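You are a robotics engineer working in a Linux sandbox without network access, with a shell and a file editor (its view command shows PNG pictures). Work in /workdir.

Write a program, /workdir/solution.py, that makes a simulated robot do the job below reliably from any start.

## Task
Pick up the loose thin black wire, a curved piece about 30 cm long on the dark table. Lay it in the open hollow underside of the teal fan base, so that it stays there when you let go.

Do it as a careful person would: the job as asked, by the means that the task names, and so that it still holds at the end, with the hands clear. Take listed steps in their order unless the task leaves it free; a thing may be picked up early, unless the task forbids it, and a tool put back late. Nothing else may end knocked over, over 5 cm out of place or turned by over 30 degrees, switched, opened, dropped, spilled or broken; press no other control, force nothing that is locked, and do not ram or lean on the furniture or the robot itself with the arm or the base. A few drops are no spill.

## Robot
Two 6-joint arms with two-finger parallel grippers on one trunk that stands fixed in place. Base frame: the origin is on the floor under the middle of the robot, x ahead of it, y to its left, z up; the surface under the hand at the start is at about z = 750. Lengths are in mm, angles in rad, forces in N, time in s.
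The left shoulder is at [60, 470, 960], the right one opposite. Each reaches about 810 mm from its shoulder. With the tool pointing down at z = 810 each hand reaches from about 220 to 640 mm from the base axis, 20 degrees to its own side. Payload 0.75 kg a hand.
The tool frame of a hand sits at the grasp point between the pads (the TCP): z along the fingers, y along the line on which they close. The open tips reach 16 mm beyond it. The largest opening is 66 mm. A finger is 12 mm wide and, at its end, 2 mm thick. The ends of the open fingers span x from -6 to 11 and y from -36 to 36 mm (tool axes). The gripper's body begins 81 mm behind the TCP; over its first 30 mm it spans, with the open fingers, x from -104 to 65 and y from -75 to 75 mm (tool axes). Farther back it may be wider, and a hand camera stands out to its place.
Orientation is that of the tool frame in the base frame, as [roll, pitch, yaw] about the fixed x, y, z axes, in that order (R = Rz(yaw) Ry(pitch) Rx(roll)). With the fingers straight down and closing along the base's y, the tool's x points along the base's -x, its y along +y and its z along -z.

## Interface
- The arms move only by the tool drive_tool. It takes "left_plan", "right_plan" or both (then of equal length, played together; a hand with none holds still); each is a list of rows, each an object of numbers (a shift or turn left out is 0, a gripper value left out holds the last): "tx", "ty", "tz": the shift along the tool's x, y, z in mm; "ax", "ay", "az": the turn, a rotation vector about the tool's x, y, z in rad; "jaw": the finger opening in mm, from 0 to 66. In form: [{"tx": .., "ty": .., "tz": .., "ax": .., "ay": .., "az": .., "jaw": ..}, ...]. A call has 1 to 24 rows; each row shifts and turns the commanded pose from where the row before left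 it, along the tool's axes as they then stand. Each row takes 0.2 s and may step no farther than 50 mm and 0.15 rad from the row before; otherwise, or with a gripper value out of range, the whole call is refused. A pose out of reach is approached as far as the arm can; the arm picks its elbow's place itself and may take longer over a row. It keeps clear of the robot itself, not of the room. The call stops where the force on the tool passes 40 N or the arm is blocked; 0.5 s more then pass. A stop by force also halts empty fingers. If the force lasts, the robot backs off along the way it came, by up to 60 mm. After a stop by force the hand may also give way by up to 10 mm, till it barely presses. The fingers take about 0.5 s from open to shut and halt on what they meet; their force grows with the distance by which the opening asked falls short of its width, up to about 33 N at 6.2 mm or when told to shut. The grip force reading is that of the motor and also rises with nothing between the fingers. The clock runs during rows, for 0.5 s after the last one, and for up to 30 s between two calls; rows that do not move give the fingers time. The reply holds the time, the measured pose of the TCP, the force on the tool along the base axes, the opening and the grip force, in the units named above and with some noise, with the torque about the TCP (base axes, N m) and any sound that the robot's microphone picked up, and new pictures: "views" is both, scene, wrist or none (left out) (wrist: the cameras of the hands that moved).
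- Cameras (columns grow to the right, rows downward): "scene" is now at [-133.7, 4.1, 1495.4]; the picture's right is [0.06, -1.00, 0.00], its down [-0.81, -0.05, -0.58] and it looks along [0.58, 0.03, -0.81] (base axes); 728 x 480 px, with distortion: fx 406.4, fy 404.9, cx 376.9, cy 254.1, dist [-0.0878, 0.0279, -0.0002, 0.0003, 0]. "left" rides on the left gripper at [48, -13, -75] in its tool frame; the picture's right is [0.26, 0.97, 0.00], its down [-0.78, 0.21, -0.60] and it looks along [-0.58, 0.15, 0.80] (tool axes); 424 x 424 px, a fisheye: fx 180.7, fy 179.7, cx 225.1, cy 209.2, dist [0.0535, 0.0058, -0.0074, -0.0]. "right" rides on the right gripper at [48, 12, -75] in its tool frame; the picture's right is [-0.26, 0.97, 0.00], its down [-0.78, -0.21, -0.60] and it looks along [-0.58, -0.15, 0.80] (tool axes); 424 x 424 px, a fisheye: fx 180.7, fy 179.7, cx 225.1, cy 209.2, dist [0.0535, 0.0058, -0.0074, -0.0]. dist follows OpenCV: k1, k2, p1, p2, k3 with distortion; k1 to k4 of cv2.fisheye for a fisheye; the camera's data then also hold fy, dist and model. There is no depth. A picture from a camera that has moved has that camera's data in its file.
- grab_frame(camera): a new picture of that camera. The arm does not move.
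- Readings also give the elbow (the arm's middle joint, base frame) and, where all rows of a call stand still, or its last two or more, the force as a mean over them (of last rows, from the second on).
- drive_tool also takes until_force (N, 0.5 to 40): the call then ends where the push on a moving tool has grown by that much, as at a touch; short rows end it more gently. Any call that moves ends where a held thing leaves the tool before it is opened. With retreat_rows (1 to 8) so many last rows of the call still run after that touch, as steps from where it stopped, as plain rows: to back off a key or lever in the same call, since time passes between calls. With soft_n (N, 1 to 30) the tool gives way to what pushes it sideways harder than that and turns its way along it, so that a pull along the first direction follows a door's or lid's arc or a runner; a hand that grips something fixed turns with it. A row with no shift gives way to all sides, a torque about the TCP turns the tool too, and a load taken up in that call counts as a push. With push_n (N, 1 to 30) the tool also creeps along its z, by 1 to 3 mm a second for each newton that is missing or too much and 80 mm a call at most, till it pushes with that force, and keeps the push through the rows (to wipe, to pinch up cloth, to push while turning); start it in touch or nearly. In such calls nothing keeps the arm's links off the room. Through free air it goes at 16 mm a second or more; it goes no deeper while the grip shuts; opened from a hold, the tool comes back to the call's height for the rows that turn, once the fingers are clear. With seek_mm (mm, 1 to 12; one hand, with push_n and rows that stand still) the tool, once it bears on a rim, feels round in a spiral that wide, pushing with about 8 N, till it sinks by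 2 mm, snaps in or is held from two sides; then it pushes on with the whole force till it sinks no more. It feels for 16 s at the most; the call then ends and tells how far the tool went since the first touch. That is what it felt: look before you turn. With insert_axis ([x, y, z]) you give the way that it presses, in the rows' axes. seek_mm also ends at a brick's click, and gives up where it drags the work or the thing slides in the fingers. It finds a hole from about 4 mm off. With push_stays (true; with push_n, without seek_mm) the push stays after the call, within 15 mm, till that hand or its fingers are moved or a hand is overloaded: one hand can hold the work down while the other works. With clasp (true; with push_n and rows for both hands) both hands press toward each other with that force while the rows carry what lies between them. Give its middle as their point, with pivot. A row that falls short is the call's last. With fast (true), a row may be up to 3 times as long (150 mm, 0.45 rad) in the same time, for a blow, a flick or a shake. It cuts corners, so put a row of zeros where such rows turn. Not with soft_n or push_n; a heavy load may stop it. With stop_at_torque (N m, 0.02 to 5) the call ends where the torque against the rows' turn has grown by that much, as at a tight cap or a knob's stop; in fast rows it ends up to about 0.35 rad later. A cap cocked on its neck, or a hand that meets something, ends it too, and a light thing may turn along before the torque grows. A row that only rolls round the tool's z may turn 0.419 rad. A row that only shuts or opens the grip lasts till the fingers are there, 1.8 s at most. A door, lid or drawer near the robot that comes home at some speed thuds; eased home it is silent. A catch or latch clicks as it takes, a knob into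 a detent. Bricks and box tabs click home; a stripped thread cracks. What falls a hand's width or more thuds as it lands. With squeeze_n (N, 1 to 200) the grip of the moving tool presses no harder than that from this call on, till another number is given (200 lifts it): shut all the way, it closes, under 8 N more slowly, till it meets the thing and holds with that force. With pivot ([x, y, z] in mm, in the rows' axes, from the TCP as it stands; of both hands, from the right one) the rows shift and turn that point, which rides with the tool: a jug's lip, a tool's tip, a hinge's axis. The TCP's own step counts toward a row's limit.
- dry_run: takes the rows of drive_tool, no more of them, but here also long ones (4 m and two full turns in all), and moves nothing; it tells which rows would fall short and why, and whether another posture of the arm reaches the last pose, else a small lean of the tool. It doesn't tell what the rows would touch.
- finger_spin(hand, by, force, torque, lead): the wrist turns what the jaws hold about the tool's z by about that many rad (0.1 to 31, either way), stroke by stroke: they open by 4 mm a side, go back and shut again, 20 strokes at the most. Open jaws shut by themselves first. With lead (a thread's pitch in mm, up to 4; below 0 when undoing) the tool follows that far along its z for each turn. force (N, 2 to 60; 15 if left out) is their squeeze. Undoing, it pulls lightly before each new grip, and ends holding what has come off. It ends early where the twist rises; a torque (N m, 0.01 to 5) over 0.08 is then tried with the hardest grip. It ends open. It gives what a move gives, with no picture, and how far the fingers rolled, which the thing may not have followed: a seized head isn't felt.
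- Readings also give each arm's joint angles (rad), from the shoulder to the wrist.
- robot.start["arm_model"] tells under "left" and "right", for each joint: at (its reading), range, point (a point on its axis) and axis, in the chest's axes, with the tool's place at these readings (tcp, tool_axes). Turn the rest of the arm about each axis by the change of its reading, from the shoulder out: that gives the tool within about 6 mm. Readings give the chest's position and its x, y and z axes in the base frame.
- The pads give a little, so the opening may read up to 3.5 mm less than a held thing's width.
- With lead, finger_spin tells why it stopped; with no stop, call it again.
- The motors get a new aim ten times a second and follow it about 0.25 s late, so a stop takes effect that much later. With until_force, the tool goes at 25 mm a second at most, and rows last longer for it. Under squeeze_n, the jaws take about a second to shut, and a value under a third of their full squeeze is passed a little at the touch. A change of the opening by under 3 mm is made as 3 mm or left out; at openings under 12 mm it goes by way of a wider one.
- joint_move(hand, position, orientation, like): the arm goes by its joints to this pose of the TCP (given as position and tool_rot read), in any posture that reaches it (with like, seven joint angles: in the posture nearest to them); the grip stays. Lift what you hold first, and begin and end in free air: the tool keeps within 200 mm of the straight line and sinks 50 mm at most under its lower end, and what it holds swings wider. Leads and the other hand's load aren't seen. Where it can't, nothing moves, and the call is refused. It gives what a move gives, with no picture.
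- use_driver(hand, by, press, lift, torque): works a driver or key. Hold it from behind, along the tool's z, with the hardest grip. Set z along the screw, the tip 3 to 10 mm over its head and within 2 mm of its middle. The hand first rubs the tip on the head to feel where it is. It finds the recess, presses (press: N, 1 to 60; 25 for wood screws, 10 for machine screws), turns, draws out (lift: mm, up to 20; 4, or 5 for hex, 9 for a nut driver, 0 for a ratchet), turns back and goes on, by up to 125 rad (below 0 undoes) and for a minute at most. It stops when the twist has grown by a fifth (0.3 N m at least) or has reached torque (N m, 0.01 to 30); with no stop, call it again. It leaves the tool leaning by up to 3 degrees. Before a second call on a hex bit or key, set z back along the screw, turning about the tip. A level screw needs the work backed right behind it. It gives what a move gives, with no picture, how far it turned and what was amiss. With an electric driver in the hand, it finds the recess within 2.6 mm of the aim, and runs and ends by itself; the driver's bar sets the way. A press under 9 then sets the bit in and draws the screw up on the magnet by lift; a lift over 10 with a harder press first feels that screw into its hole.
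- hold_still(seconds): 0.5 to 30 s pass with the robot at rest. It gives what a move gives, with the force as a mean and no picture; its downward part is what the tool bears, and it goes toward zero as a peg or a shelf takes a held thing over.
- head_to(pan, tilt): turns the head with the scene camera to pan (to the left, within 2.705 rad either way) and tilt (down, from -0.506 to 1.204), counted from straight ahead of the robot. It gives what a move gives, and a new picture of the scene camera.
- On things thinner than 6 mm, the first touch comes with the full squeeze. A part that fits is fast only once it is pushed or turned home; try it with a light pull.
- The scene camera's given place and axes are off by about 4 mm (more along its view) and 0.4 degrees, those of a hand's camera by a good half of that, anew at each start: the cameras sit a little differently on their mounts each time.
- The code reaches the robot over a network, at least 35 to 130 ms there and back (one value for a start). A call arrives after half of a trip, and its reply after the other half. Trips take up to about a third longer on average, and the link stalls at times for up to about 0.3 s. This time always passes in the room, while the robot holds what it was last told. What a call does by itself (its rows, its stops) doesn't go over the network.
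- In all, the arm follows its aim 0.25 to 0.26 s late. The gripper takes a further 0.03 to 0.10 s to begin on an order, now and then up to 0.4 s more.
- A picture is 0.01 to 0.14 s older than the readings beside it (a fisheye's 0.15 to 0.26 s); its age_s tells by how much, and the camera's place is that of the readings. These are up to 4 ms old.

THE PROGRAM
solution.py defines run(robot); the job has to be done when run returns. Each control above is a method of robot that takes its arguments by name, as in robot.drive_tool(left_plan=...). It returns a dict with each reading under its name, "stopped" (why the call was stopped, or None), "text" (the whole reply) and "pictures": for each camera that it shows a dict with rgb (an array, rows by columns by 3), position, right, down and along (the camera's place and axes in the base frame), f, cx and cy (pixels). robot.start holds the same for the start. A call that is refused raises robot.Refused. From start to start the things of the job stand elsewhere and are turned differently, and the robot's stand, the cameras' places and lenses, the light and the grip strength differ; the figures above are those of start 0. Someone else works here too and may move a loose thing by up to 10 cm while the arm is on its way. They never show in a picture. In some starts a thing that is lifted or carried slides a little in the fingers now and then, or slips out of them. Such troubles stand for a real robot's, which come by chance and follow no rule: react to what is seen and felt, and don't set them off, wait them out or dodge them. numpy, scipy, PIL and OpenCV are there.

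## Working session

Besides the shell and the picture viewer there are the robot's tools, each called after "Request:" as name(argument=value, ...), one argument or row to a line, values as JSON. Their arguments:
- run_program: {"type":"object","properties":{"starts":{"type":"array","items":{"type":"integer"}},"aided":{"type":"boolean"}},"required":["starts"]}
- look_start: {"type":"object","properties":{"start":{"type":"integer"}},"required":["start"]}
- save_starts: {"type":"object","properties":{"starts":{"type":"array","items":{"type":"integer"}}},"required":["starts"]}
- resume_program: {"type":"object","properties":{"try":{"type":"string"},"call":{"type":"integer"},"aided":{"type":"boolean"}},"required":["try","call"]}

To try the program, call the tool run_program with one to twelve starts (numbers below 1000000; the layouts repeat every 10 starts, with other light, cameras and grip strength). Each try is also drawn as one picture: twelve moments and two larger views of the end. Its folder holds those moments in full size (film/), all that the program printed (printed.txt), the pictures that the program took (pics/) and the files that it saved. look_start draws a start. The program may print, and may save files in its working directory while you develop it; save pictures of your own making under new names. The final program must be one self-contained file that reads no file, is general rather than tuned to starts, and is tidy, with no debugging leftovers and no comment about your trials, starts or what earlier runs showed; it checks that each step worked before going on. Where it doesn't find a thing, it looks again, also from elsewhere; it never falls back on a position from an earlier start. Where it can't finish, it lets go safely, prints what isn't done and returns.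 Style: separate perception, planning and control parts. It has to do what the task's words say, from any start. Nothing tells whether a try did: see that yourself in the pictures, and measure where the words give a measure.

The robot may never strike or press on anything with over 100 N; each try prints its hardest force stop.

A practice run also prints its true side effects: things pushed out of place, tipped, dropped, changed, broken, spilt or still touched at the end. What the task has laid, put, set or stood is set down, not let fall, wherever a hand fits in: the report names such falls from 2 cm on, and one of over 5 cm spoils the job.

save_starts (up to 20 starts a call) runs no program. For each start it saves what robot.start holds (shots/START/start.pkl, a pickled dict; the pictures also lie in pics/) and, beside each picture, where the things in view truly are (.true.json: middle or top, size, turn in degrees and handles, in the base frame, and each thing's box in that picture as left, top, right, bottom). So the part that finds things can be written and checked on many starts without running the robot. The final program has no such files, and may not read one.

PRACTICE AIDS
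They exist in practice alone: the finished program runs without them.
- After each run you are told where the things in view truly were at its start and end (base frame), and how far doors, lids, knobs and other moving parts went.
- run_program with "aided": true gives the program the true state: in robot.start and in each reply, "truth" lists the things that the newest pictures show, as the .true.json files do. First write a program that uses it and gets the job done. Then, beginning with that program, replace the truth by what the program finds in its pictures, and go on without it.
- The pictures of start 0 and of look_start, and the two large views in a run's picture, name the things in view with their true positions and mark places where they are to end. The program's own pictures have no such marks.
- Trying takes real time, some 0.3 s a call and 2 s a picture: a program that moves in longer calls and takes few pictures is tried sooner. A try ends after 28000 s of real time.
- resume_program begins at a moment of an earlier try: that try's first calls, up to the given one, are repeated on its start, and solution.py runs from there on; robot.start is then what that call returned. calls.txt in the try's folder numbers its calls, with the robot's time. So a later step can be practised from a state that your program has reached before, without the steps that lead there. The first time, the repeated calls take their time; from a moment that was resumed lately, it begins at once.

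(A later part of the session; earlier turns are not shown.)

```bash
cd /workdir && cat src/e_plan.py src/f_control.py
```

```text
# ======================================================================================
# Planning
# ======================================================================================
# A pose is a row of six numbers: the fingertips' place, the horizontal vector by which the hand
# leans from upright (its length is the angle), and the hand's yaw. Paths run straight between poses.

FINGERS_DOWN = np.diag([-1.0, 1.0, -1.0])


def leaning(lean):
    return Rotation.from_rotvec(np.column_stack([-lean[:, 1], lean[:, 0], np.zeros(len(lean))]))


def tool_frames(poses):
    """The TCPs and the tool axes (as columns) of these poses."""
    poses = np.atleast_2d(poses)
    axes = (leaning(poses[:, 3:5]) * Rotation.from_rotvec(poses[:, 5:] * UP)).as_matrix() @ FINGERS_DOWN
    return poses[:, :3] - TIP * axes[:, :, 2], axes


def between(first, last, count):
    """count poses after first, up to last; the new axis comes before the last one."""
    share = np.arange(1, count + 1)[:, None] / count
    return first[..., None, :] * (1 - share) + last[..., None, :] * share


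class Kinematics:
    """One arm: a turning shoulder, two links and a spherical wrist."""

    def __init__(self, start, hand):
        model = start["arm_model"][hand]
        points = np.array(model["point"], float)
        upper = points[3] - points[1]
        self.shoulder = points[1] + start["chest position"]
        self.upper = np.linalg.norm(upper)
        self.fore = np.linalg.norm(points[5] - points[3])
        self.hand = np.linalg.norm(np.array(model["tcp"]) - points[5])
        slope = np.arctan2(np.cross(UP, upper) @ model["axis"][1], upper[2])
        self.steepest = model["range"][1][1] + slope - model["at"][1]
        self.most_bend, self.most_roll = model["range"][5][1], model["range"][6][1]

    def solve(self, tcp, axes):
        wrist = tcp - self.hand * axes[:, :, 2]
        x, y, z = (wrist - self.shoulder).T
        heading, span = np.arctan2(y, x), np.sqrt(x * x + y * y + z * z)
        slope = np.arctan2(np.hypot(x, y), z) - np.arccos(np.clip(
            (self.upper ** 2 + span ** 2 - self.fore ** 2) / (2 * self.upper * span), -1, 1))
        elbow = self.shoulder + self.upper * np.column_stack(
            [np.sin(slope) * np.cos(heading), np.sin(slope) * np.sin(heading), np.cos(slope)])
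        fore = unit(wrist - elbow)
        level = np.column_stack([-np.sin(heading), np.cos(heading), np.zeros(len(heading))])
        hinge = unit(np.cross(fore, axes[:, :, 2]))

        def angle(a, b, about):
            return np.arctan2(np.sum(np.cross(a, b) * about, 1), np.sum(a * b, 1))

        return dict(wrist=wrist, elbow=elbow, heading=heading, span=span, slope=slope,
                    twist=angle(level, hinge, fore), bend=angle(fore, axes[:, :, 2], hinge),
                    roll=angle(hinge, axes[:, :, 1], axes[:, :, 2]))

    def strain(self, poses):
        """By how much (roughly in mm) each pose lies outside what the arm reaches with ease.
        Near full stretch the joints' friction reads as a large force, so that is left out."""
        arm = self.solve(*tool_frames(poses))
        wound = np.abs(arm["heading"] - np.atleast_2d(poses)[:, 5])
        excess = [arm["span"] - (self.upper + self.fore - 32.0), 170.0 - arm["span"],
                  300.0 * (arm["slope"] - (self.steepest - 0.08)),
                  100.0 * (arm["bend"] - (self.most_bend - 0.3)), 100.0 * (0.25 - arm["bend"]),
                  100.0 * (np.abs(arm["twist"]) - 1.2),
                  100.0 * (np.maximum(np.abs(arm["roll"]), wound) - (self.most_roll - 0.25))]
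        return np.maximum(excess, 0.0).sum(0)

    def stretch(self, poses):
        """By how much the arm is longer than it need be to move smoothly."""
        return np.maximum(self.solve(*tool_frames(poses))["span"] - 0.89 * (self.upper + self.fore), 0.0)

    def pose_of(self, tcp, axes):
        back = -axes[:, 2]
        lean = unit(back[:2]) * np.arccos(np.clip(back[2], -1, 1))
        upright = leaning(lean[None]).as_matrix()[0].T @ axes @ FINGERS_DOWN
        arm = self.solve(tcp[None], axes[None])
        wound = arm["heading"][0] - arm["roll"][0]
        yaw = wound + wrapped(np.arctan2(upright[1, 0], upright[0, 0]) - wound)
        return np.array([*(tcp + TIP * axes[:, 2]), *lean, yaw])

    def heading_to(self, place):
        return np.arctan2(place[1] - self.shoulder[1], place[0] - self.shoulder[0])


def wrapped(angle):
    return (angle + np.pi) % (2.0 * np.pi) - np.pi


class Clearance:
    """How far the hand keeps from the fan base."""
    CELL, HALF = 4.0, 240.0

    def __init__(self):
        surface = [grid(*(np.arange(low, high, 3.0) for low, high in SWITCH))]
        tray = tray_rings(300)
        for rings in (np.concatenate([tray, tray[-1:] * [0, 0, 1]]), neck_rings(100)):
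            surface += [between(a, b, 40).reshape(-1, 3) for a, b in zip(rings[:-1], rings[1:])] + [rings[0]]
        free = np.ones((int(2 * self.HALF / self.CELL) + 1,) * 3, bool)
        free[self.cells(np.vstack(surface))] = False
        self.field = (ndimage.distance_transform_edt(free) * self.CELL).astype(np.float32)
        skins = []
        for box, spare in HAND:
            points = grid(*(np.linspace(low, high, int((high - low) / 18.0) + 2) for low, high in box))
            skin = points[((points == box[:, 0]) | (points == box[:, 1])).any(1)]
            skins.append(np.column_stack([skin, np.full(len(skin), spare)]))
        self.skin, self.spare = np.vstack(skins)[:, :3], np.vstack(skins)[:, 3]

    def cells(self, local):
        index = np.rint((np.clip(local, -self.HALF, self.HALF) + self.HALF) / self.CELL).astype(int)
        return index[..., 0], index[..., 1], index[..., 2]

    def of_points(self, base, points):
        return self.field[self.cells(base.local(points))]

    def hand_points(self, poses):
        tcp, axes = tool_frames(poses)
        return tcp[:, None] + self.skin @ axes.transpose(0, 2, 1)

    def of_hand(self, base, kinematics, poses):
        arm = kinematics.solve(*tool_frames(poses))
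        forearm = self.of_points(base, between(arm["elbow"], arm["wrist"], 8)).min(1) - 45.0
        return np.minimum((self.of_points(base, self.hand_points(poses)) + self.spare).min(1), forearm)


def minimise(cost, centre, spread, rounds=14, count=160):
    """Cross-entropy search. cost takes rows of unknowns; returns the best row and its cost."""
    random = np.random.default_rng(0)
    rows = np.vstack([centre, centre + spread * random.standard_normal((2 * count, len(centre)))])
    for _ in range(rounds):
        costs = cost(rows)
        best = rows[np.argsort(costs)[:count // 8]]
        scatter = 1.8 * np.cov(best.T) + np.diag((0.01 * np.asarray(spread)) ** 2)
        rows = np.vstack([best, random.multivariate_normal(best.mean(0), scatter, count)])
    return best[0], costs.min()


# The fingertips' way into the hollow: places (ahead of the fan base's middle, to its left, above
# the table), each with the slack by which it may give way to reach and clearance. The heights
# grow by the given share of the length that hangs from the fingers.
LAY_STOPS = np.array([
    [[70.0, 0.0, 150.0], [5.0, 5.0, 4.0]],       # the hanging wire has passed over the rim
    [[70.0, 0.0, 55.0], [3.0, 3.0, 2.0]],        # its ends hang just above the hollow's floor
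    [[68.0, 0.0, 66.0], [6.0, 6.0, 4.0]],        # they have settled behind the switch
    [[64.0, 0.0, 66.0], [10.0, 10.0, 4.5]]])     # the whole wire lies in the hollow
HANG_SHARES = np.array([1.0, 1.0, 0.5, 0.0])
OVER_HOLLOW = np.array([120.0, 52.0])            # the farthest that a stop may give way

# hang: the longer length of wire from the fingers; tail: 1 if the shorter one leaves them in the
# direction of the hand's yaw, else -1.
Grip = namedtuple("Grip", "pose hang tail")


class LayPlan(namedtuple("LayPlan", "poses clearance strain cost")):
    def is_safe(self):
        return self.clearance >= 15.0 and self.strain <= 10.0


def plan_lay(base, kinematics, clearance, hang, tail):
    """The poses that lower the hanging wire into the hollow, with the hand leaning and turned
    so that it keeps clear of the rim and within the arm's reach."""
    heading = kinematics.heading_to(base.spot(*LAY_STOPS[-1, 0]))

    def posed(rows):
        return np.column_stack([base.spot(*rows[:, :3].T).T, rows[:, 3:]])

    def measures(ways):
        poses = ways.reshape(-1, 6)
        return (clearance.of_hand(base, kinematics, poses).reshape(len(ways), -1).min(1),
                kinematics.strain(poses).reshape(len(ways), -1).max(1))

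    def hazard(ways):
        gap, strain = measures(ways)
        return np.maximum([32.0, 22.0, 18.0] - gap[:, None], 0.0) @ [2.0, 4.0, 30.0] + 10.0 * strain

    def settle(stop, yaw, guess, neighbours, **effort):
        """The best row for one stop, given the rows of the stops next to it."""
        place, slack = LAY_STOPS[stop]
        # A short tail sticks out sideways. It must land neither in the neck nor beyond the low rim.
        ahead = np.clip(hang - WIRE_LENGTH / 2.0, 0.0, 60.0) * (0.12 - 0.22 * tail * np.cos(yaw - base.yaw))
        place = place + [ahead, 0.0, hang * HANG_SHARES[stop]]

        def cost(rows):
            poses = posed(rows)
            total = (hazard(poses[:, None]) + np.sum(((rows[:, :3] - place) / slack) ** 2, 1)
                     + 6.0 * np.sum(rows[:, 3:5] ** 2, 1) + 6.0 * (rows[:, 5] - yaw) ** 2
                     + 0.3 * kinematics.stretch(poses)
                     + 20.0 * np.maximum(np.abs(rows[:, :2]) - OVER_HOLLOW, 0.0).sum(1))
            for other in neighbours:
                total += hazard(between(poses, posed(other[None]), 6)[:, :-1])
                total += 20.0 * np.sum((rows[:, 3:] - other[3:]) ** 2, 1)
            return total

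        start = np.array([*(place + slack * [1.5, 0.0, 2.5]), *guess])
        return minimise(cost, start, np.array([*2 * slack, 0.3, 0.3, 0.4]), **effort)

    # The fingers close across the tray, so that the wire curls across it too.
    last = len(LAY_STOPS) - 1
    yaws = [heading + wrapped(base.yaw + flip - heading) for flip in (0.0, np.pi)]
    (row, total), yaw = min(((settle(last, yaw, [0.0, 0.0, yaw], [], rounds=24, count=280), yaw) for yaw in yaws),
                            key=lambda found: found[0][1])
    rows = [row]
    for stop in range(last - 1, -1, -1):
        rows.insert(0, settle(stop, yaw, rows[0][3:], rows[:1])[0])
    for stop in (2, 1, 0):
        rows[stop], least = settle(stop, yaw, rows[stop][3:], rows[max(stop - 1, 0):stop] + [rows[stop + 1]])
        total += least
    poses = posed(np.array(rows))
    gap, strain = measures(between(poses[:-1], poses[1:], 6).reshape(1, -1, 6))
    return LayPlan(poses, gap[0], strain[0], total)


def plan_carry(first, last, hang, base, kinematics, clearance):
    """The poses that bring the hanging wire over the hollow: straight, or round the high rim."""
    ways = [np.array([last])]
    for side in (-185.0, 185.0):
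        beside = 0.3 * first + 0.7 * last
        beside[:3] = base.spot(70.0, side, last[2] - TABLE_Z)
        ways.append(np.array([beside, last]))

    def cost(way):
        poses = between(np.vstack([first, way[:-1]]), way, 24).reshape(-1, 6)
        gap = clearance.of_points(base, poses[:, None, :3] - np.array([[hang], [hang - 40.0]]) * UP).min()
        return (length_of(np.vstack([first, way])[:, :3]) + 30.0 * max(35.0 - gap, 0.0)
                + 20.0 * kinematics.strain(poses).max())

    return min(ways, key=cost)


def course_of(line):
    """The arc length and the direction at each point of a wire's line."""
    arc = np.concatenate([[0.0], np.cumsum(np.linalg.norm(np.diff(line, axis=0), axis=1))])
    along = ndimage.gaussian_filter1d(np.gradient(line, axis=0), 2.0, axis=0, mode="nearest")
    return arc, np.arctan2(along[:, 1], along[:, 0])


def plan_grips(wire, base, kinematics, clearance, tail_costs):
    """Ways to pinch the wire as near its middle as there is room for, the best first."""
    arc, direction = course_of(wire.line)
    unseen = max(WIRE_LENGTH - arc[-1], 0.0)
    grips, costs = [], []
    for index in np.flatnonzero((arc > 8.0) & (arc < arc[-1] - 8.0))[::2]:
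        place, along = wire.line[index], direction[index]
        heading = kinematics.heading_to(place)
        hang = max(arc[index], arc[-1] - arc[index]) + unseen
        for flip in (0.0, np.pi):
            yaw = heading + wrapped(along + flip - heading)
            tail = 1 if (arc[index] > arc[-1] / 2.0) == (flip == 0.0) else -1
            for lean in (0.0, -0.2, 0.2, -0.4, 0.4):      # only along the wire: both tips stay down
                pose = np.array([*place[:2], TABLE_Z, lean * np.cos(along), lean * np.sin(along), yaw])
                grips.append(Grip(pose, hang, tail))
                costs.append(0.5 * hang + 60.0 * abs(lean) + 2.0 * abs(yaw - heading) + tail_costs[tail])
    if not grips:
        return []
    poses = np.array([grip.pose for grip in grips])
    way = np.stack([backed_off(poses, distance) for distance in (0.0, 30.0, 60.0, 110.0, 160.0)], 1).reshape(-1, 6)
    gap = clearance.of_hand(base, kinematics, way).reshape(len(poses), -1).min(1)
    strain = kinematics.strain(way).reshape(len(poses), -1).max(1)
    plate_gap = poses[:, 0] + 60.0 * poses[:, 3] - (kinematics.shoulder[0] + PLATE_AHEAD)
    costs = costs + 3.0 * np.maximum(32.0 - gap, 0.0) + 3.0 * np.maximum(PLATE_ROOM - plate_gap, 0.0) + 5.0 * strain
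    return [grips[k] for k in np.argsort(costs) if gap[k] > 18.0 and strain[k] < 12.0]


def backed_off(poses, distance):
    """The poses drawn back along the fingers."""
    result = np.array(poses, float)
    result[..., :3] -= distance * tool_frames(poses)[1][:, :, 2].reshape(result[..., :3].shape)
    return result


def plan_survey(points, eye, base, kinematics, clearance, tried):
    """A pose from which the hand's camera sees these points of the table past its fingers,
    unlike the poses tried already. eye is that camera's view in tool axes."""
    middle = 0.5 * (points.min(0) + points.max(0))
    heading = kinematics.heading_to(middle)
    poses = np.array([[middle[0] + ahead * np.cos(yaw), middle[1] + ahead * np.sin(yaw), TABLE_Z + height,
                       lean * np.cos(yaw), lean * np.sin(yaw), yaw]
                      for yaw in heading + np.linspace(-2.4, 2.4, 25) for ahead in np.arange(-40.0, 161.0, 25.0)
                      for height in (140.0, 180.0, 220.0, 260.0) for lean in (0.0, 0.3)])
    tcp, axes = tool_frames(poses)
    seen = (points[None, ::3] - tcp[:, None]) @ axes
    margin = eye.sample(ndimage.distance_transform_edt(np.pad(eye.clear, 1))[1:-1, 1:-1], eye.project(seen))
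    plate_gap = poses[:, 0] - (kinematics.shoulder[0] + PLATE_AHEAD)
    costs = (6.0 * np.maximum(32.0 - margin, 0.0).mean(1) + 0.1 * np.linalg.norm(seen - eye.position, axis=2).mean(1)
             + 3.0 * np.abs(poses[:, 5] - heading) + 10.0 * np.linalg.norm(poses[:, 3:5], axis=1)
             + 5.0 * kinematics.strain(poses) + np.maximum(PLATE_ROOM - plate_gap, 0.0)
             + 5.0 * np.maximum(55.0 - clearance.of_hand(base, kinematics, poses), 0.0))
    for pose in tried:
        costs += 25.0 * np.maximum(0.7 - np.abs(poses[:, 5] - pose[5]), 0.0)
    return poses[costs.argmin()]

# ======================================================================================
# Control
# ======================================================================================

TRAVEL_HEIGHT = 260.0
SIGHT_OPENING = 34.0         # the hand's camera sees the wire between the fingers
TOUCH_OPENING = 18.0         # both fingertips get down to the table even if the hand is a little askew
PINCH_OPENING = 1.35         # a full squeeze can press the wire into a pad, where it then clings
FIRM, EMPTY, SHUT = 0.9, 0.35, 12.0      # grip forces in N


class Setback(Exception):
    """A step has failed. The job can be taken up again."""


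class Slip(Setback):
    """The wire has left the fingers."""


class NotDone(Exception):
    """The job cannot go on."""


class Rig:
    """The robot with its newest readings, and its cameras."""

    def __init__(self, robot):
        self.robot = robot
        self.readings = dict(robot.start)
        self.arms = {hand: Arm(self, hand) for hand in ("left", "right")}

    def call(self, control, **arguments):
        reply = getattr(self.robot, control)(**arguments)
        self.readings.update(reply)
        return reply

    def look(self, camera):
        """A new view, with the robot's own parts masked."""
        picture = self.call("grab_frame", camera=camera)["pictures"][camera]
        bodies = []
        for hand, arm in self.arms.items():
            bodies += arm.finger_corners() + (arm.own_corners() if hand == camera else arm.link_corners())
        shoulder = self.arms["left"].kinematics.shoulder
        bodies += [grid([-300, shoulder[0] + PLATE_AHEAD], [y, y + 100], [shoulder[2] - PLATE_BELOW])
                   for y in range(-700, 700, 100)]
        return view_past(picture, bodies)

    def face(self, place):
        """Turn the head toward a place on the table."""
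        x, y, z = np.array([*place[:2], TABLE_Z]) - self.robot.start["pictures"]["scene"]["position"]
        self.call("head_to", pan=float(np.arctan2(y, x)),
                  tilt=float(np.clip(np.arctan2(-z, np.hypot(x, y)), 0.3, 1.15)))


class Arm:
    """Moves one hand through poses."""

    def __init__(self, rig, hand):
        self.rig, self.hand = rig, hand
        self.kinematics = Kinematics(rig.readings, hand)
        tcp, axes = self.frame()
        own_view = view_past(rig.readings["pictures"][hand], self.finger_corners() + self.own_corners())
        self.eye = own_view.moved(tcp, -tcp, axes.T)

    def reading(self, name):
        return np.array(self.rig.readings[f"{self.hand}_{name}"], float)

    def frame(self):
        return self.reading("position"), Rotation.from_euler("xyz", self.reading("tool_rot")).as_matrix()

    def pose(self):
        return self.kinematics.pose_of(*self.frame())

    def finger_corners(self):
        tcp, axes = self.frame()
        return [tcp + corners @ axes.T for corners in finger_bodies(float(self.reading("width")))]

    def own_corners(self):
        """What of the hand, apart from the fingers, shows in its own camera."""
        tcp, axes = self.frame()
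        return [tcp + grid([-110, 20], [y, y + 50], [-110, -62]) @ axes.T for y in (-75, -25, 25)]

    def link_corners(self):
        """The hand and the arm's links as other cameras see them."""
        tcp, axes = self.frame()
        cube = grid([-48, 48], [-48, 48], [-48, 48])
        shoulder, elbow = self.kinematics.shoulder, self.reading("elbow")
        wrist = tcp - self.kinematics.hand * axes[:, 2]
        return ([tcp + grid(*(box + [-8, 8])) @ axes.T for box, _ in HAND[3:]]
                + [np.vstack([cube + elbow, cube + wrist]), np.vstack([cube + elbow, cube + shoulder]),
                   shoulder + grid([-110, 110], [-110, 110], [-PLATE_BELOW, 30])])

    def drive(self, rows, **options):
        """Returns why the call was stopped, or None."""
        return self.rig.call("drive_tool", **{f"{self.hand}_plan": rows}, **options)["stopped"]

    def rows_through(self, poses):
        tcps, axes = tool_frames(np.vstack([self.pose(), poses]))
        rows = []
        for k in range(len(poses)):
            shift = (tcps[k + 1] - tcps[k]) @ axes[k]
            spin = Rotation.from_matrix(axes[k].T @ axes[k + 1]).as_rotvec()
            rows.append(dict(zip(("tx", "ty", "tz", "ax", "ay", "az"), map(float, [*shift, *spin]))))
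        return rows

    def can_pass(self, goals):
        """Whether the arm can go through these poses, clear of the robot's own body."""
        poses = between(np.vstack([self.pose(), goals[:-1]]), np.array(goals), 6).reshape(-1, 6)
        return "fall short" not in self.rig.robot.dry_run(**{f"{self.hand}_plan": self.rows_through(poses)})["text"]

    def move(self, goal, step=30.0, turn=0.11, within=25.0, jaw=None, stops=0):
        """Go straight to a pose. The soft joints fall short of a command, so the rest of the way
        is sent again. More than the given number of stops, or staying far off, is a setback."""
        for _ in range(5 + stops):
            here = self.pose()
            count = 1 + int(max(np.linalg.norm(goal[:3] - here[:3]) / step, np.linalg.norm(goal[3:] - here[3:]) / turn))
            rows = self.rows_through(between(here, goal, count)[:24])
            if jaw is not None:
                rows[0]["jaw"], jaw = float(jaw), None
            stopped = self.drive(rows)
            if stopped and "left the tool" in stopped:      # also told when the fingers only settle
                if self.squeeze() < EMPTY:
                    raise Slip("the wire slipped out of the fingers")
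            elif stopped:
                stops -= 1
                if stops < 0:
                    raise Setback(f"the {self.hand} arm was stopped ({stopped})")
            off = self.pose() - goal
            if np.linalg.norm(off[:3]) < within and np.linalg.norm(off[3:]) < 0.04 + within / 200.0:
                return
        if np.linalg.norm(off[:3]) > within + 20.0:
            raise Setback(f"the {self.hand} hand did not reach its goal")

    def at_height(self, height, pose=None):
        pose = np.array(self.pose() if pose is None else pose)
        pose[2] = TABLE_Z + height
        return pose

    def travel(self, goal, jaw=None):
        """Take the hand to a pose by way of a height that clears everything on the table."""
        height = max(TRAVEL_HEIGHT, goal[2] - TABLE_Z)
        if self.pose()[2] < TABLE_Z + TRAVEL_HEIGHT - 25.0:
            self.move(self.at_height(TRAVEL_HEIGHT), within=40.0, stops=2)
        self.move(self.at_height(height, goal), step=38.0, turn=0.13, within=40.0, jaw=jaw, stops=1)
        if goal[2] < TABLE_Z + height:
            self.move(goal)

    def park(self, height=310.0):
        """Take the hand out of the head camera's view of the table."""
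        shoulder = self.kinematics.shoulder
        rest = np.array([shoulder[0] + 300.0, 1.05 * shoulder[1], TABLE_Z + height, 0.0, 0.0, 0.0])
        if np.linalg.norm(self.pose()[:3] - rest[:3]) > 70.0:
            self.travel(rest)

    def open_to(self, opening):
        for _ in range(3):
            self.drive([{"jaw": float(opening)}] + [{}] * 3)
            if self.reading("width") > opening - 5.0:
                return
        raise NotDone("the fingers do not open")

    def touch_table(self):
        """Feel down along the fingers. The joints' friction can end a call early."""
        for _ in range(4):
            before = self.pose()[2]
            touched = self.drive([{"tz": 3.0}] * 8, until_force=4.0)
            height = self.pose()[2]
            if touched and (height < TABLE_Z + 3.0 or before - height < 2.0):
                return
        raise Setback("the fingertips did not meet the table")

    def pinch(self):
        """Close the fingers on the wire; False if it is not between them. They stop up to a
        millimetre off what is asked, so they close anew until they press it."""
        for opening in np.linspace(11.0, 7.0, 7):
            self.drive([{"jaw": PINCH_OPENING}] * 4)
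            width, force = self.reading("width"), self.reading("grip_force")
            if force > SHUT and width < 0.5:
                self.drive([{"jaw": 0.0}] * 2)
                return True
            if force < FIRM and width < PINCH_OPENING - 0.25:
                return False
            if force > FIRM and (width < 2.2 or opening < 9.0):      # two strands are thicker
                return True
            self.drive([{"jaw": float(opening)}] * 3)
        return False

    def squeeze(self):
        """The mean force of the grip, which is next to nothing when a light pinch is empty."""
        forces = []
        for _ in range(3):
            shut = self.reading("grip_force") > SHUT and self.reading("width") < 0.5
            self.drive([{"jaw": 0.0} if shut else {}])
            forces.append(self.reading("grip_force"))
        return np.mean(forces)

    def shows_wire(self, views):
        """Whether these pictures of its own camera show the wire at a fingertip."""
        reach = float(self.reading("width")) / 2.0
        return any(strand_at_tip(views, self.eye.project([6.0, y, TIP])) for y in {-reach, reach})
```

```bash
cd /workdir && cat src/g_job.py tmp/dev.py tmp/build.sh tmp/summ.py
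```

```text
ATTEMPTS = 7
TABLE_PLACES = [(430.0, 100.0), (430.0, -250.0), (430.0, 420.0), (620.0, 0.0)]      # where the head looks
NEAR_PLACES = [(300.0, 200.0), (300.0, -50.0), (320.0, 420.0), (500.0, 330.0), (480.0, -80.0)]   # and a hand


class Job:
    """Finds, picks up and lays in the wire, and checks each of these steps."""

    def __init__(self, robot):
        self.rig = Rig(robot)
        self.clearance = Clearance()
        self.arm = self.base = self.tail_costs = None
        self.grip = None            # how the wire is pinched, while the fingers hold it
        self.way_out = []           # the poses by which the hand came into a narrow place
        self.lost_at = None         # where the wire last got away
        self.blanks = []            # where the fingers found no wire

    def do(self):
        trouble = None
        for _ in range(ATTEMPTS):
            try:
                self.withdraw()
                self.find_base()
                if self.grip is None:
                    self.choose_arm()
                    self.pick_up(self.find_wire())
                self.lay_in()
                return
            except Setback as setback:
                trouble = setback
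                print("SETBACK", setback)
                if isinstance(setback, Slip):
                    self.grip, self.lost_at = None, self.arm.pose()[:2]
        raise NotDone(trouble)

    # ---- Looking ---------------------------------------------------------------------

    def find_base(self):
        for arm in self.rig.arms.values():
            if arm is self.arm and self.grip is not None:
                arm.park(self.grip.hang + 170.0)
            else:
                arm.park()
        for place in TABLE_PLACES:
            self.rig.face(place)
            self.base = find_base(self.rig.look("scene"))
            if self.base is not None:
                return
        raise NotDone("the fan base is not to be seen")

    def base_has_moved(self, view):
        """Whether a picture of the head camera speaks against the fan base's known pose."""
        if view.shows(self.base.place(base_contour(view, self.base)[0])).mean() < 0.5:
            return False
        seen, match = track_base(view, self.base)
        return match < 0.6 or np.abs(seen.place(RIM) - self.base.place(RIM)).max() > 15.0

    def choose_arm(self):
        """Take the arm on the fan base's side, or the other one if that cannot reach into it."""
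        for arm in sorted(self.rig.arms.values(), key=lambda arm: -self.base.y * arm.kinematics.shoulder[1]):
            plans = {tail: plan_lay(self.base, arm.kinematics, self.clearance, 0.62 * WIRE_LENGTH, tail)
                     for tail in (1, -1)}
            if any(plan.is_safe() for plan in plans.values()):
                least = min(plan.cost for plan in plans.values())
                self.arm = arm
                self.tail_costs = {tail: min(plan.cost - least, 25.0) for tail, plan in plans.items()}
                return
        raise NotDone("no hand can reach into the fan base's hollow")

    def strands_in(self, camera, low, high, cell):
        view = self.rig.look(camera)
        for part in (TRAY, NECK):
            view.hide(self.base.place(part))
        wires = [wire for wire in wires_on_table(view, low, high, cell)
                 if wire.worth > 200.0 or all(cKDTree(wire.line).query(blank)[0] > 12.0 for blank in self.blanks)]
        show(view, wires, self.base)
        return view, wires

    def courses(self):
        """Points of the table that are worth a look with the hand's camera, the likeliest first."""
        def patch(x, y):
            return grid(x + np.linspace(-70, 70, 5), y + np.linspace(-90, 90, 5), [TABLE_Z])

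        if self.lost_at is not None:
            yield patch(*self.lost_at)
        for place in TABLE_PLACES:
            self.arm.park()
            self.rig.face(place)
            course = likely_course(*self.strands_in("scene", (170.0, -700.0), (760.0, 700.0), 1.8))
            if course is not None:
                yield course
        for place in NEAR_PLACES:
            yield patch(*place)

    def find_wire(self):
        """Search till the wire is plain to see. A crumpled one may show only in pieces: then the
        likeliest piece will do."""
        pieces = []
        for course in self.courses():
            pieces += self.trace(course)
            plain = [wire for wire in pieces if likeness(wire) > 5.5]
            if plain:
                return max(plain, key=lambda wire: length_of(wire.line))
        if not pieces:
            raise NotDone("the wire is not to be seen on the table")
        return max(pieces, key=likeness)

    def trace(self, course):
        """Follow up a course with the hand's camera, till the whole wire is seen.
        Returns the strands that are like it."""
        pieces, tried = [], []
        while course is not None and len(tried) < 4:
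            tried.append(plan_survey(course, self.arm.eye, self.base, self.arm.kinematics, self.clearance, tried))
            self.arm.travel(tried[-1], jaw=66.0)
            middle = course.mean(0)
            view, wires = self.strands_in(self.arm.hand, middle - 280.0, middle + 280.0, 1.2)
            wires.sort(key=likeness, reverse=True)
            pieces += [wire for wire in wires if likeness(wire) > 2.2 and wire.worth > 40.0]
            course = likely_course(view, wires)
            if any(likeness(wire) > 5.5 and length_of(wire.line) > 0.9 * WIRE_LENGTH for wire in pieces):
                break
        return pieces

    # ---- Picking up ------------------------------------------------------------------

    def choose_grip(self, wire):
        grips = plan_grips(wire, self.base, self.arm.kinematics, self.clearance, self.tail_costs)
        for grip in grips[:60:3]:
            deeper = grip.pose - [4.0, 0.0, 6.0, 0.0, 0.0, 0.0]
            if self.arm.can_pass([self.arm.at_height(TRAVEL_HEIGHT, grip.pose), backed_off(deeper, 110.0), deeper]):
                return grip
        self.blanks.append(wire.line[len(wire.line) // 2])
        raise Setback("the hand finds no room to grip the wire")

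    def pick_up(self, wire):
        arm = self.arm
        grip = self.choose_grip(wire)
        print("GRIP", np.round(grip.pose, 2), grip[1:], self.tail_costs)
        pose = grip.pose.copy()
        arm.travel(backed_off(pose, 150.0), jaw=SIGHT_OPENING)
        if self.base_has_moved(self.rig.look("scene")):
            raise Setback("the fan base has been moved")
        self.way_out = [backed_off(pose, 150.0)]
        for distance, cell in ((60.0, 0.9), (20.0, 0.7), (20.0, 0.7), (20.0, 0.7)):
            arm.move(backed_off(pose, distance), step=15.0, within=6.0)
            shift = wire_shift(self.rig.look(arm.hand), wire, pose[:3], 85.0, cell)
            print("SHIFT", shift)
            if shift is None:
                raise Setback("the wire is not where it was seen")
            wire = wire._replace(line=wire.line + shift)
            pose[:3] += shift
            if distance < 30.0 and self.lift_off(pose):
                break
        else:
            self.blanks.append(pose[:3])
            raise Setback("the fingers get no hold of the wire")
        self.grip, self.lost_at = grip._replace(pose=pose), None
        arm.move(backed_off(pose, 70.0), step=10.0)
        self.way_out = []
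        arm.move(arm.at_height(grip.hang + 140.0), step=25.0)
        view = self.rig.look("scene")
        squeeze = arm.squeeze()
        if squeeze < EMPTY or squeeze > SHUT and wire_shift(view, wire, wire.line.mean(0), 200.0, 1.8) is not None:
            raise Slip("the wire stayed behind")
        if self.base_has_moved(view):
            raise Setback("the fan base has been moved")

    def lift_off(self, pose):
        """Pinch the wire and lift it a little. If it is not held firmly, end open above it."""
        arm = self.arm
        arm.move(backed_off(pose, 12.0), step=8.0, within=4.0, jaw=TOUCH_OPENING)
        arm.touch_table()
        pinched = arm.pinch()
        with suppress(Slip):
            arm.move(backed_off(pose, 28.0), step=6.0, within=12.0)
            squeeze = arm.squeeze() if pinched else -1
            print("SQUEEZE", arm.reading("width"), squeeze)
            if squeeze > 0.8 * FIRM:
                return True
        arm.move(backed_off(pose, 12.0), step=8.0, within=6.0)
        arm.open_to(SIGHT_OPENING)
        return False

    # ---- Laying in -------------------------------------------------------------------

    def lay_in(self):
        arm, kinematics = self.arm, self.arm.kinematics
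        plan = plan_lay(self.base, kinematics, self.clearance, self.grip.hang, self.grip.tail)
        print("PLAN", np.round(self.base, 2), np.round(plan[1:], 1))
        if not plan.is_safe():
            raise Setback("the hand cannot reach into the hollow")
        for pose in plan_carry(arm.pose(), plan.poses[0], self.grip.hang, self.base, kinematics, self.clearance):
            arm.move(pose, step=22.0, turn=0.09, stops=1)
        self.way_out = [plan.poses[0]]
        arm.move(self.sighted(plan.poses[1:2])[0], step=12.0, turn=0.05, within=10.0)
        way = self.sighted(np.vstack([plan.poses[:2], *between(plan.poses[1:-1], plan.poses[2:], 3)]))
        self.way_out = way[:2]
        for _ in range(3):
            views = self.set_down(way[2:])
            print("CHECK", arm.shows_wire(views), [round(wire_in_hollow(view, self.base)) for view in views])
            if not arm.shows_wire(views):
                break
        else:
            raise NotDone("the wire clings to a finger")
        self.withdraw()
        arm.park()
        self.rig.look("scene")
        if max(wire_in_hollow(view, self.base) for view in views) < 40.0:
            self.lost_at = self.base.spot(120.0, 0.0, 0.0)[:2]
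            raise Setback("the wire does not show in the hollow")

    def sighted(self, poses):
        """Check from the hand that it holds the wire over the fan base, and correct these poses
        for how it truly stands there."""
        view = self.rig.look(self.arm.hand)
        tip = self.arm.pose()[:3]
        offset = hand_offset(view, self.base, tip)
        squeeze = self.arm.squeeze()
        print("OFFSET", offset and (np.round(offset[0], 1), np.round(Rotation.from_matrix(offset[1]).as_rotvec(degrees=True), 1)), self.arm.shows_wire([view]), squeeze)
        if squeeze < EMPTY and not self.arm.shows_wire([view]):
            raise Slip("the wire slipped out of the fingers")
        if offset is None:
            raise Setback("the fan base is not where it was seen")
        shift, turn = offset
        all_axes = turn.T @ tool_frames(poses)[1]
        return [self.arm.kinematics.pose_of(pose[:3] - shift - TIP * axes[:, 2], axes)
                for pose, axes in zip(poses, all_axes)]

    def set_down(self, way):
        """Lower the wire along these poses, let go and come back up. Returns two pictures of the
        hand's camera from the way up."""
        arm, depth = self.arm, len(self.way_out)
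        with suppress(Slip):
            for pose in way:
                arm.move(pose, step=6.0, turn=0.03, within=9.0)
                self.way_out.append(pose)
        self.rig.look(arm.hand)
        arm.open_to(16.0)
        self.grip = None
        views = []
        for left in (depth + 2, depth - 1):
            self.withdraw(left)
            arm.open_to(50.0)
            views.append(self.rig.look(arm.hand))
        self.way_out.append(arm.pose())
        return views

    # ---- Getting clear ---------------------------------------------------------------

    def withdraw(self, left=0):
        """Leave a narrow place by the way in, till so many of its poses are left."""
        while len(self.way_out) > left:
            self.arm.move(self.way_out[-1], step=8.0, turn=0.04, within=12.0, stops=3)
            self.way_out.pop()

    def give_up(self):
        """Get clear, and put back on the table what the fingers still hold."""
        self.withdraw()
        if self.grip is not None:
            arm, grip = self.arm, self.grip
            arm.move(arm.at_height(grip.hang + 150.0), stops=2)
            arm.move(arm.at_height(grip.hang + 150.0, grip.pose), step=22.0, stops=2)
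            arm.move(backed_off(grip.pose, 18.0), step=12.0, within=8.0, stops=1)
            arm.open_to(SIGHT_OPENING)
        if self.arm is not None:
            self.arm.park()


def run(robot):
    job = Job(robot)
    try:
        job.do()
    except (NotDone, robot.Refused) as reason:
        print(f"Not done: the wire is not known to lie in the fan base, because {reason}.")
        with suppress(Setback, NotDone, robot.Refused):
            job.give_up()


# ---- DEV hooks
import sys as _sys
_n=[0];_T={};_print=print;_log=open('log.txt','w',buffering=1)
def print(*a):
    _print(*a,file=_log)
    if str(a[0]).startswith(('Not done','SETBACK')): _print(*a)
def show(view,wires,base,extra=None):
    im=(255*(view.rgb/255)**.7).astype(np.uint8);im[view.clear==0]=(im[view.clear==0]*[.6,.6,1]).astype(np.uint8)
    for k,w in enumerate(wires[:4]): cv2.polylines(im,[(view.project(w.line)+[3,3]).astype(np.int32)],False,(255,0,0) if k==0 else (255,255,0),1)
    if base is not None:
        for a in view.project(base.place(base_contour(view,base)[0])): cv2.circle(im,tuple(np.clip(a,-999,999).astype(int)),1,(255,0,255),-1)
    _n[0]+=1;cv2.imwrite(f'dbg{_n[0]:02d}.png',im[...,::-1])
    if wires: print('WIRES',_n[0],[f"{length_of(w.line):.0f}/{w.worth:.0f}/{w.contrast:.2f}" for w in wires[:4]])
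_call=Rig.call
def _logged(self,control,**a):
    r=_call(self,control,**a)
    for t in (self.robot.start.get('truth') or [])+(r.get('truth') or []):
        if t['name']=='fan base': _T['b']=t
    if control=='drive_tool':
        h='left' if 'left_plan' in a else 'right'
        print(f"  t={r['time_s']:.1f} {h[0]} n={len(a[h+'_plan'])} {np.round(self.arms[h].pose(),2).tolist()} F={r[h+'_ft_force']} w={r[h+'_width']} g={r[h+'_grip_force']}",('STOP '+r['stopped']) if r['stopped'] else '',[l for l in r['text'].split('\n') if 'sound' in l or 'heard' in l or 'short' in l] or '')
    if control=='grab_frame':
        _T['k']=_T.get('k',0)+1
        import pickle
        pickle.dump(({k:v for k,v in self.readings.items() if k not in('pictures','text')},r['pictures'],r.get('truth')),open(f"look{_T['k']:02d}.pkl",'wb'))
        for t in r.get('truth') or []:
            if t['name']=='black wire' and 'b' in _T:
                b=_T['b'];Q=Rotation.from_euler('z',b['yaw'],degrees=True).as_matrix();f=lambda P:np.round((np.array(P)-[*b['centre'][:2],750])@Q).astype(int).tolist()
                print('TRUE look',_T['k'],a['camera'],t['centre'],'local',f(t['centre']),f(t['corners']),t['top_z']-750,'base',b['centre'],b['yaw'])
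    return r
Rig.call=_logged
cd /workdir; cat src/[a-g]_*.py > solution.py; [ "$1" = final ] || cat tmp/dev.py >> solution.py; python3 -m py_compile solution.py
import sys,re,glob,numpy as np
for d in sorted(glob.glob(f'/workdir/runs/{sys.argv[1]}_start*'),key=lambda d:int(d.split('start')[-1])):
    try: L=open(d+'/log.txt').read().split('\n')
    except FileNotFoundError: continue
    T=[l for l in L if l.startswith('TRUE')]
    out=d.split('/')[-1]
    g=[l for l in L if l.startswith('GRIP')]
    if g: out+=' hang %.0f'%float(re.findall(r'float64\(([-\d.]+)',g[-1])[0])
    out+=' sq '+' '.join('%s/%.1f'%(l.split()[1],float(l.split()[2])) for l in L if l.startswith('SQUEEZE'))
    out+=' pinches %d'%sum(1 for l in L if ' n=5 ' in l and re.search(r'w=[0-3]\.',l) and float(l.split('[')[1].split(',')[2])<756)
    if T:
        m=re.search(r'local (\[.*?\]) (\[\[.*\]\]) ([-\d.]+)',T[-1]); c,cs,top=eval(m[1]),np.array(eval(m[2])),float(m[3])
        Z=cs[:,0]*.695+(cs[:,2]-35)*.719
        out+=f' mean {c} d={np.linalg.norm(np.array(c)-[60,0,46]):.0f} top {top:.0f} maxZ {Z.max():.0f} minZ {Z.min():.0f} umax {cs[:,0].max()} v {cs[:,1].min()}..{cs[:,1].max()}'
    print(out)
    for l in L:
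        if l.startswith(('SETBACK','Not done','CHECK')) or ('STOP' in l and 'as much as was asked' not in l) or 'thud' in l: print('     ',l[:200])
```

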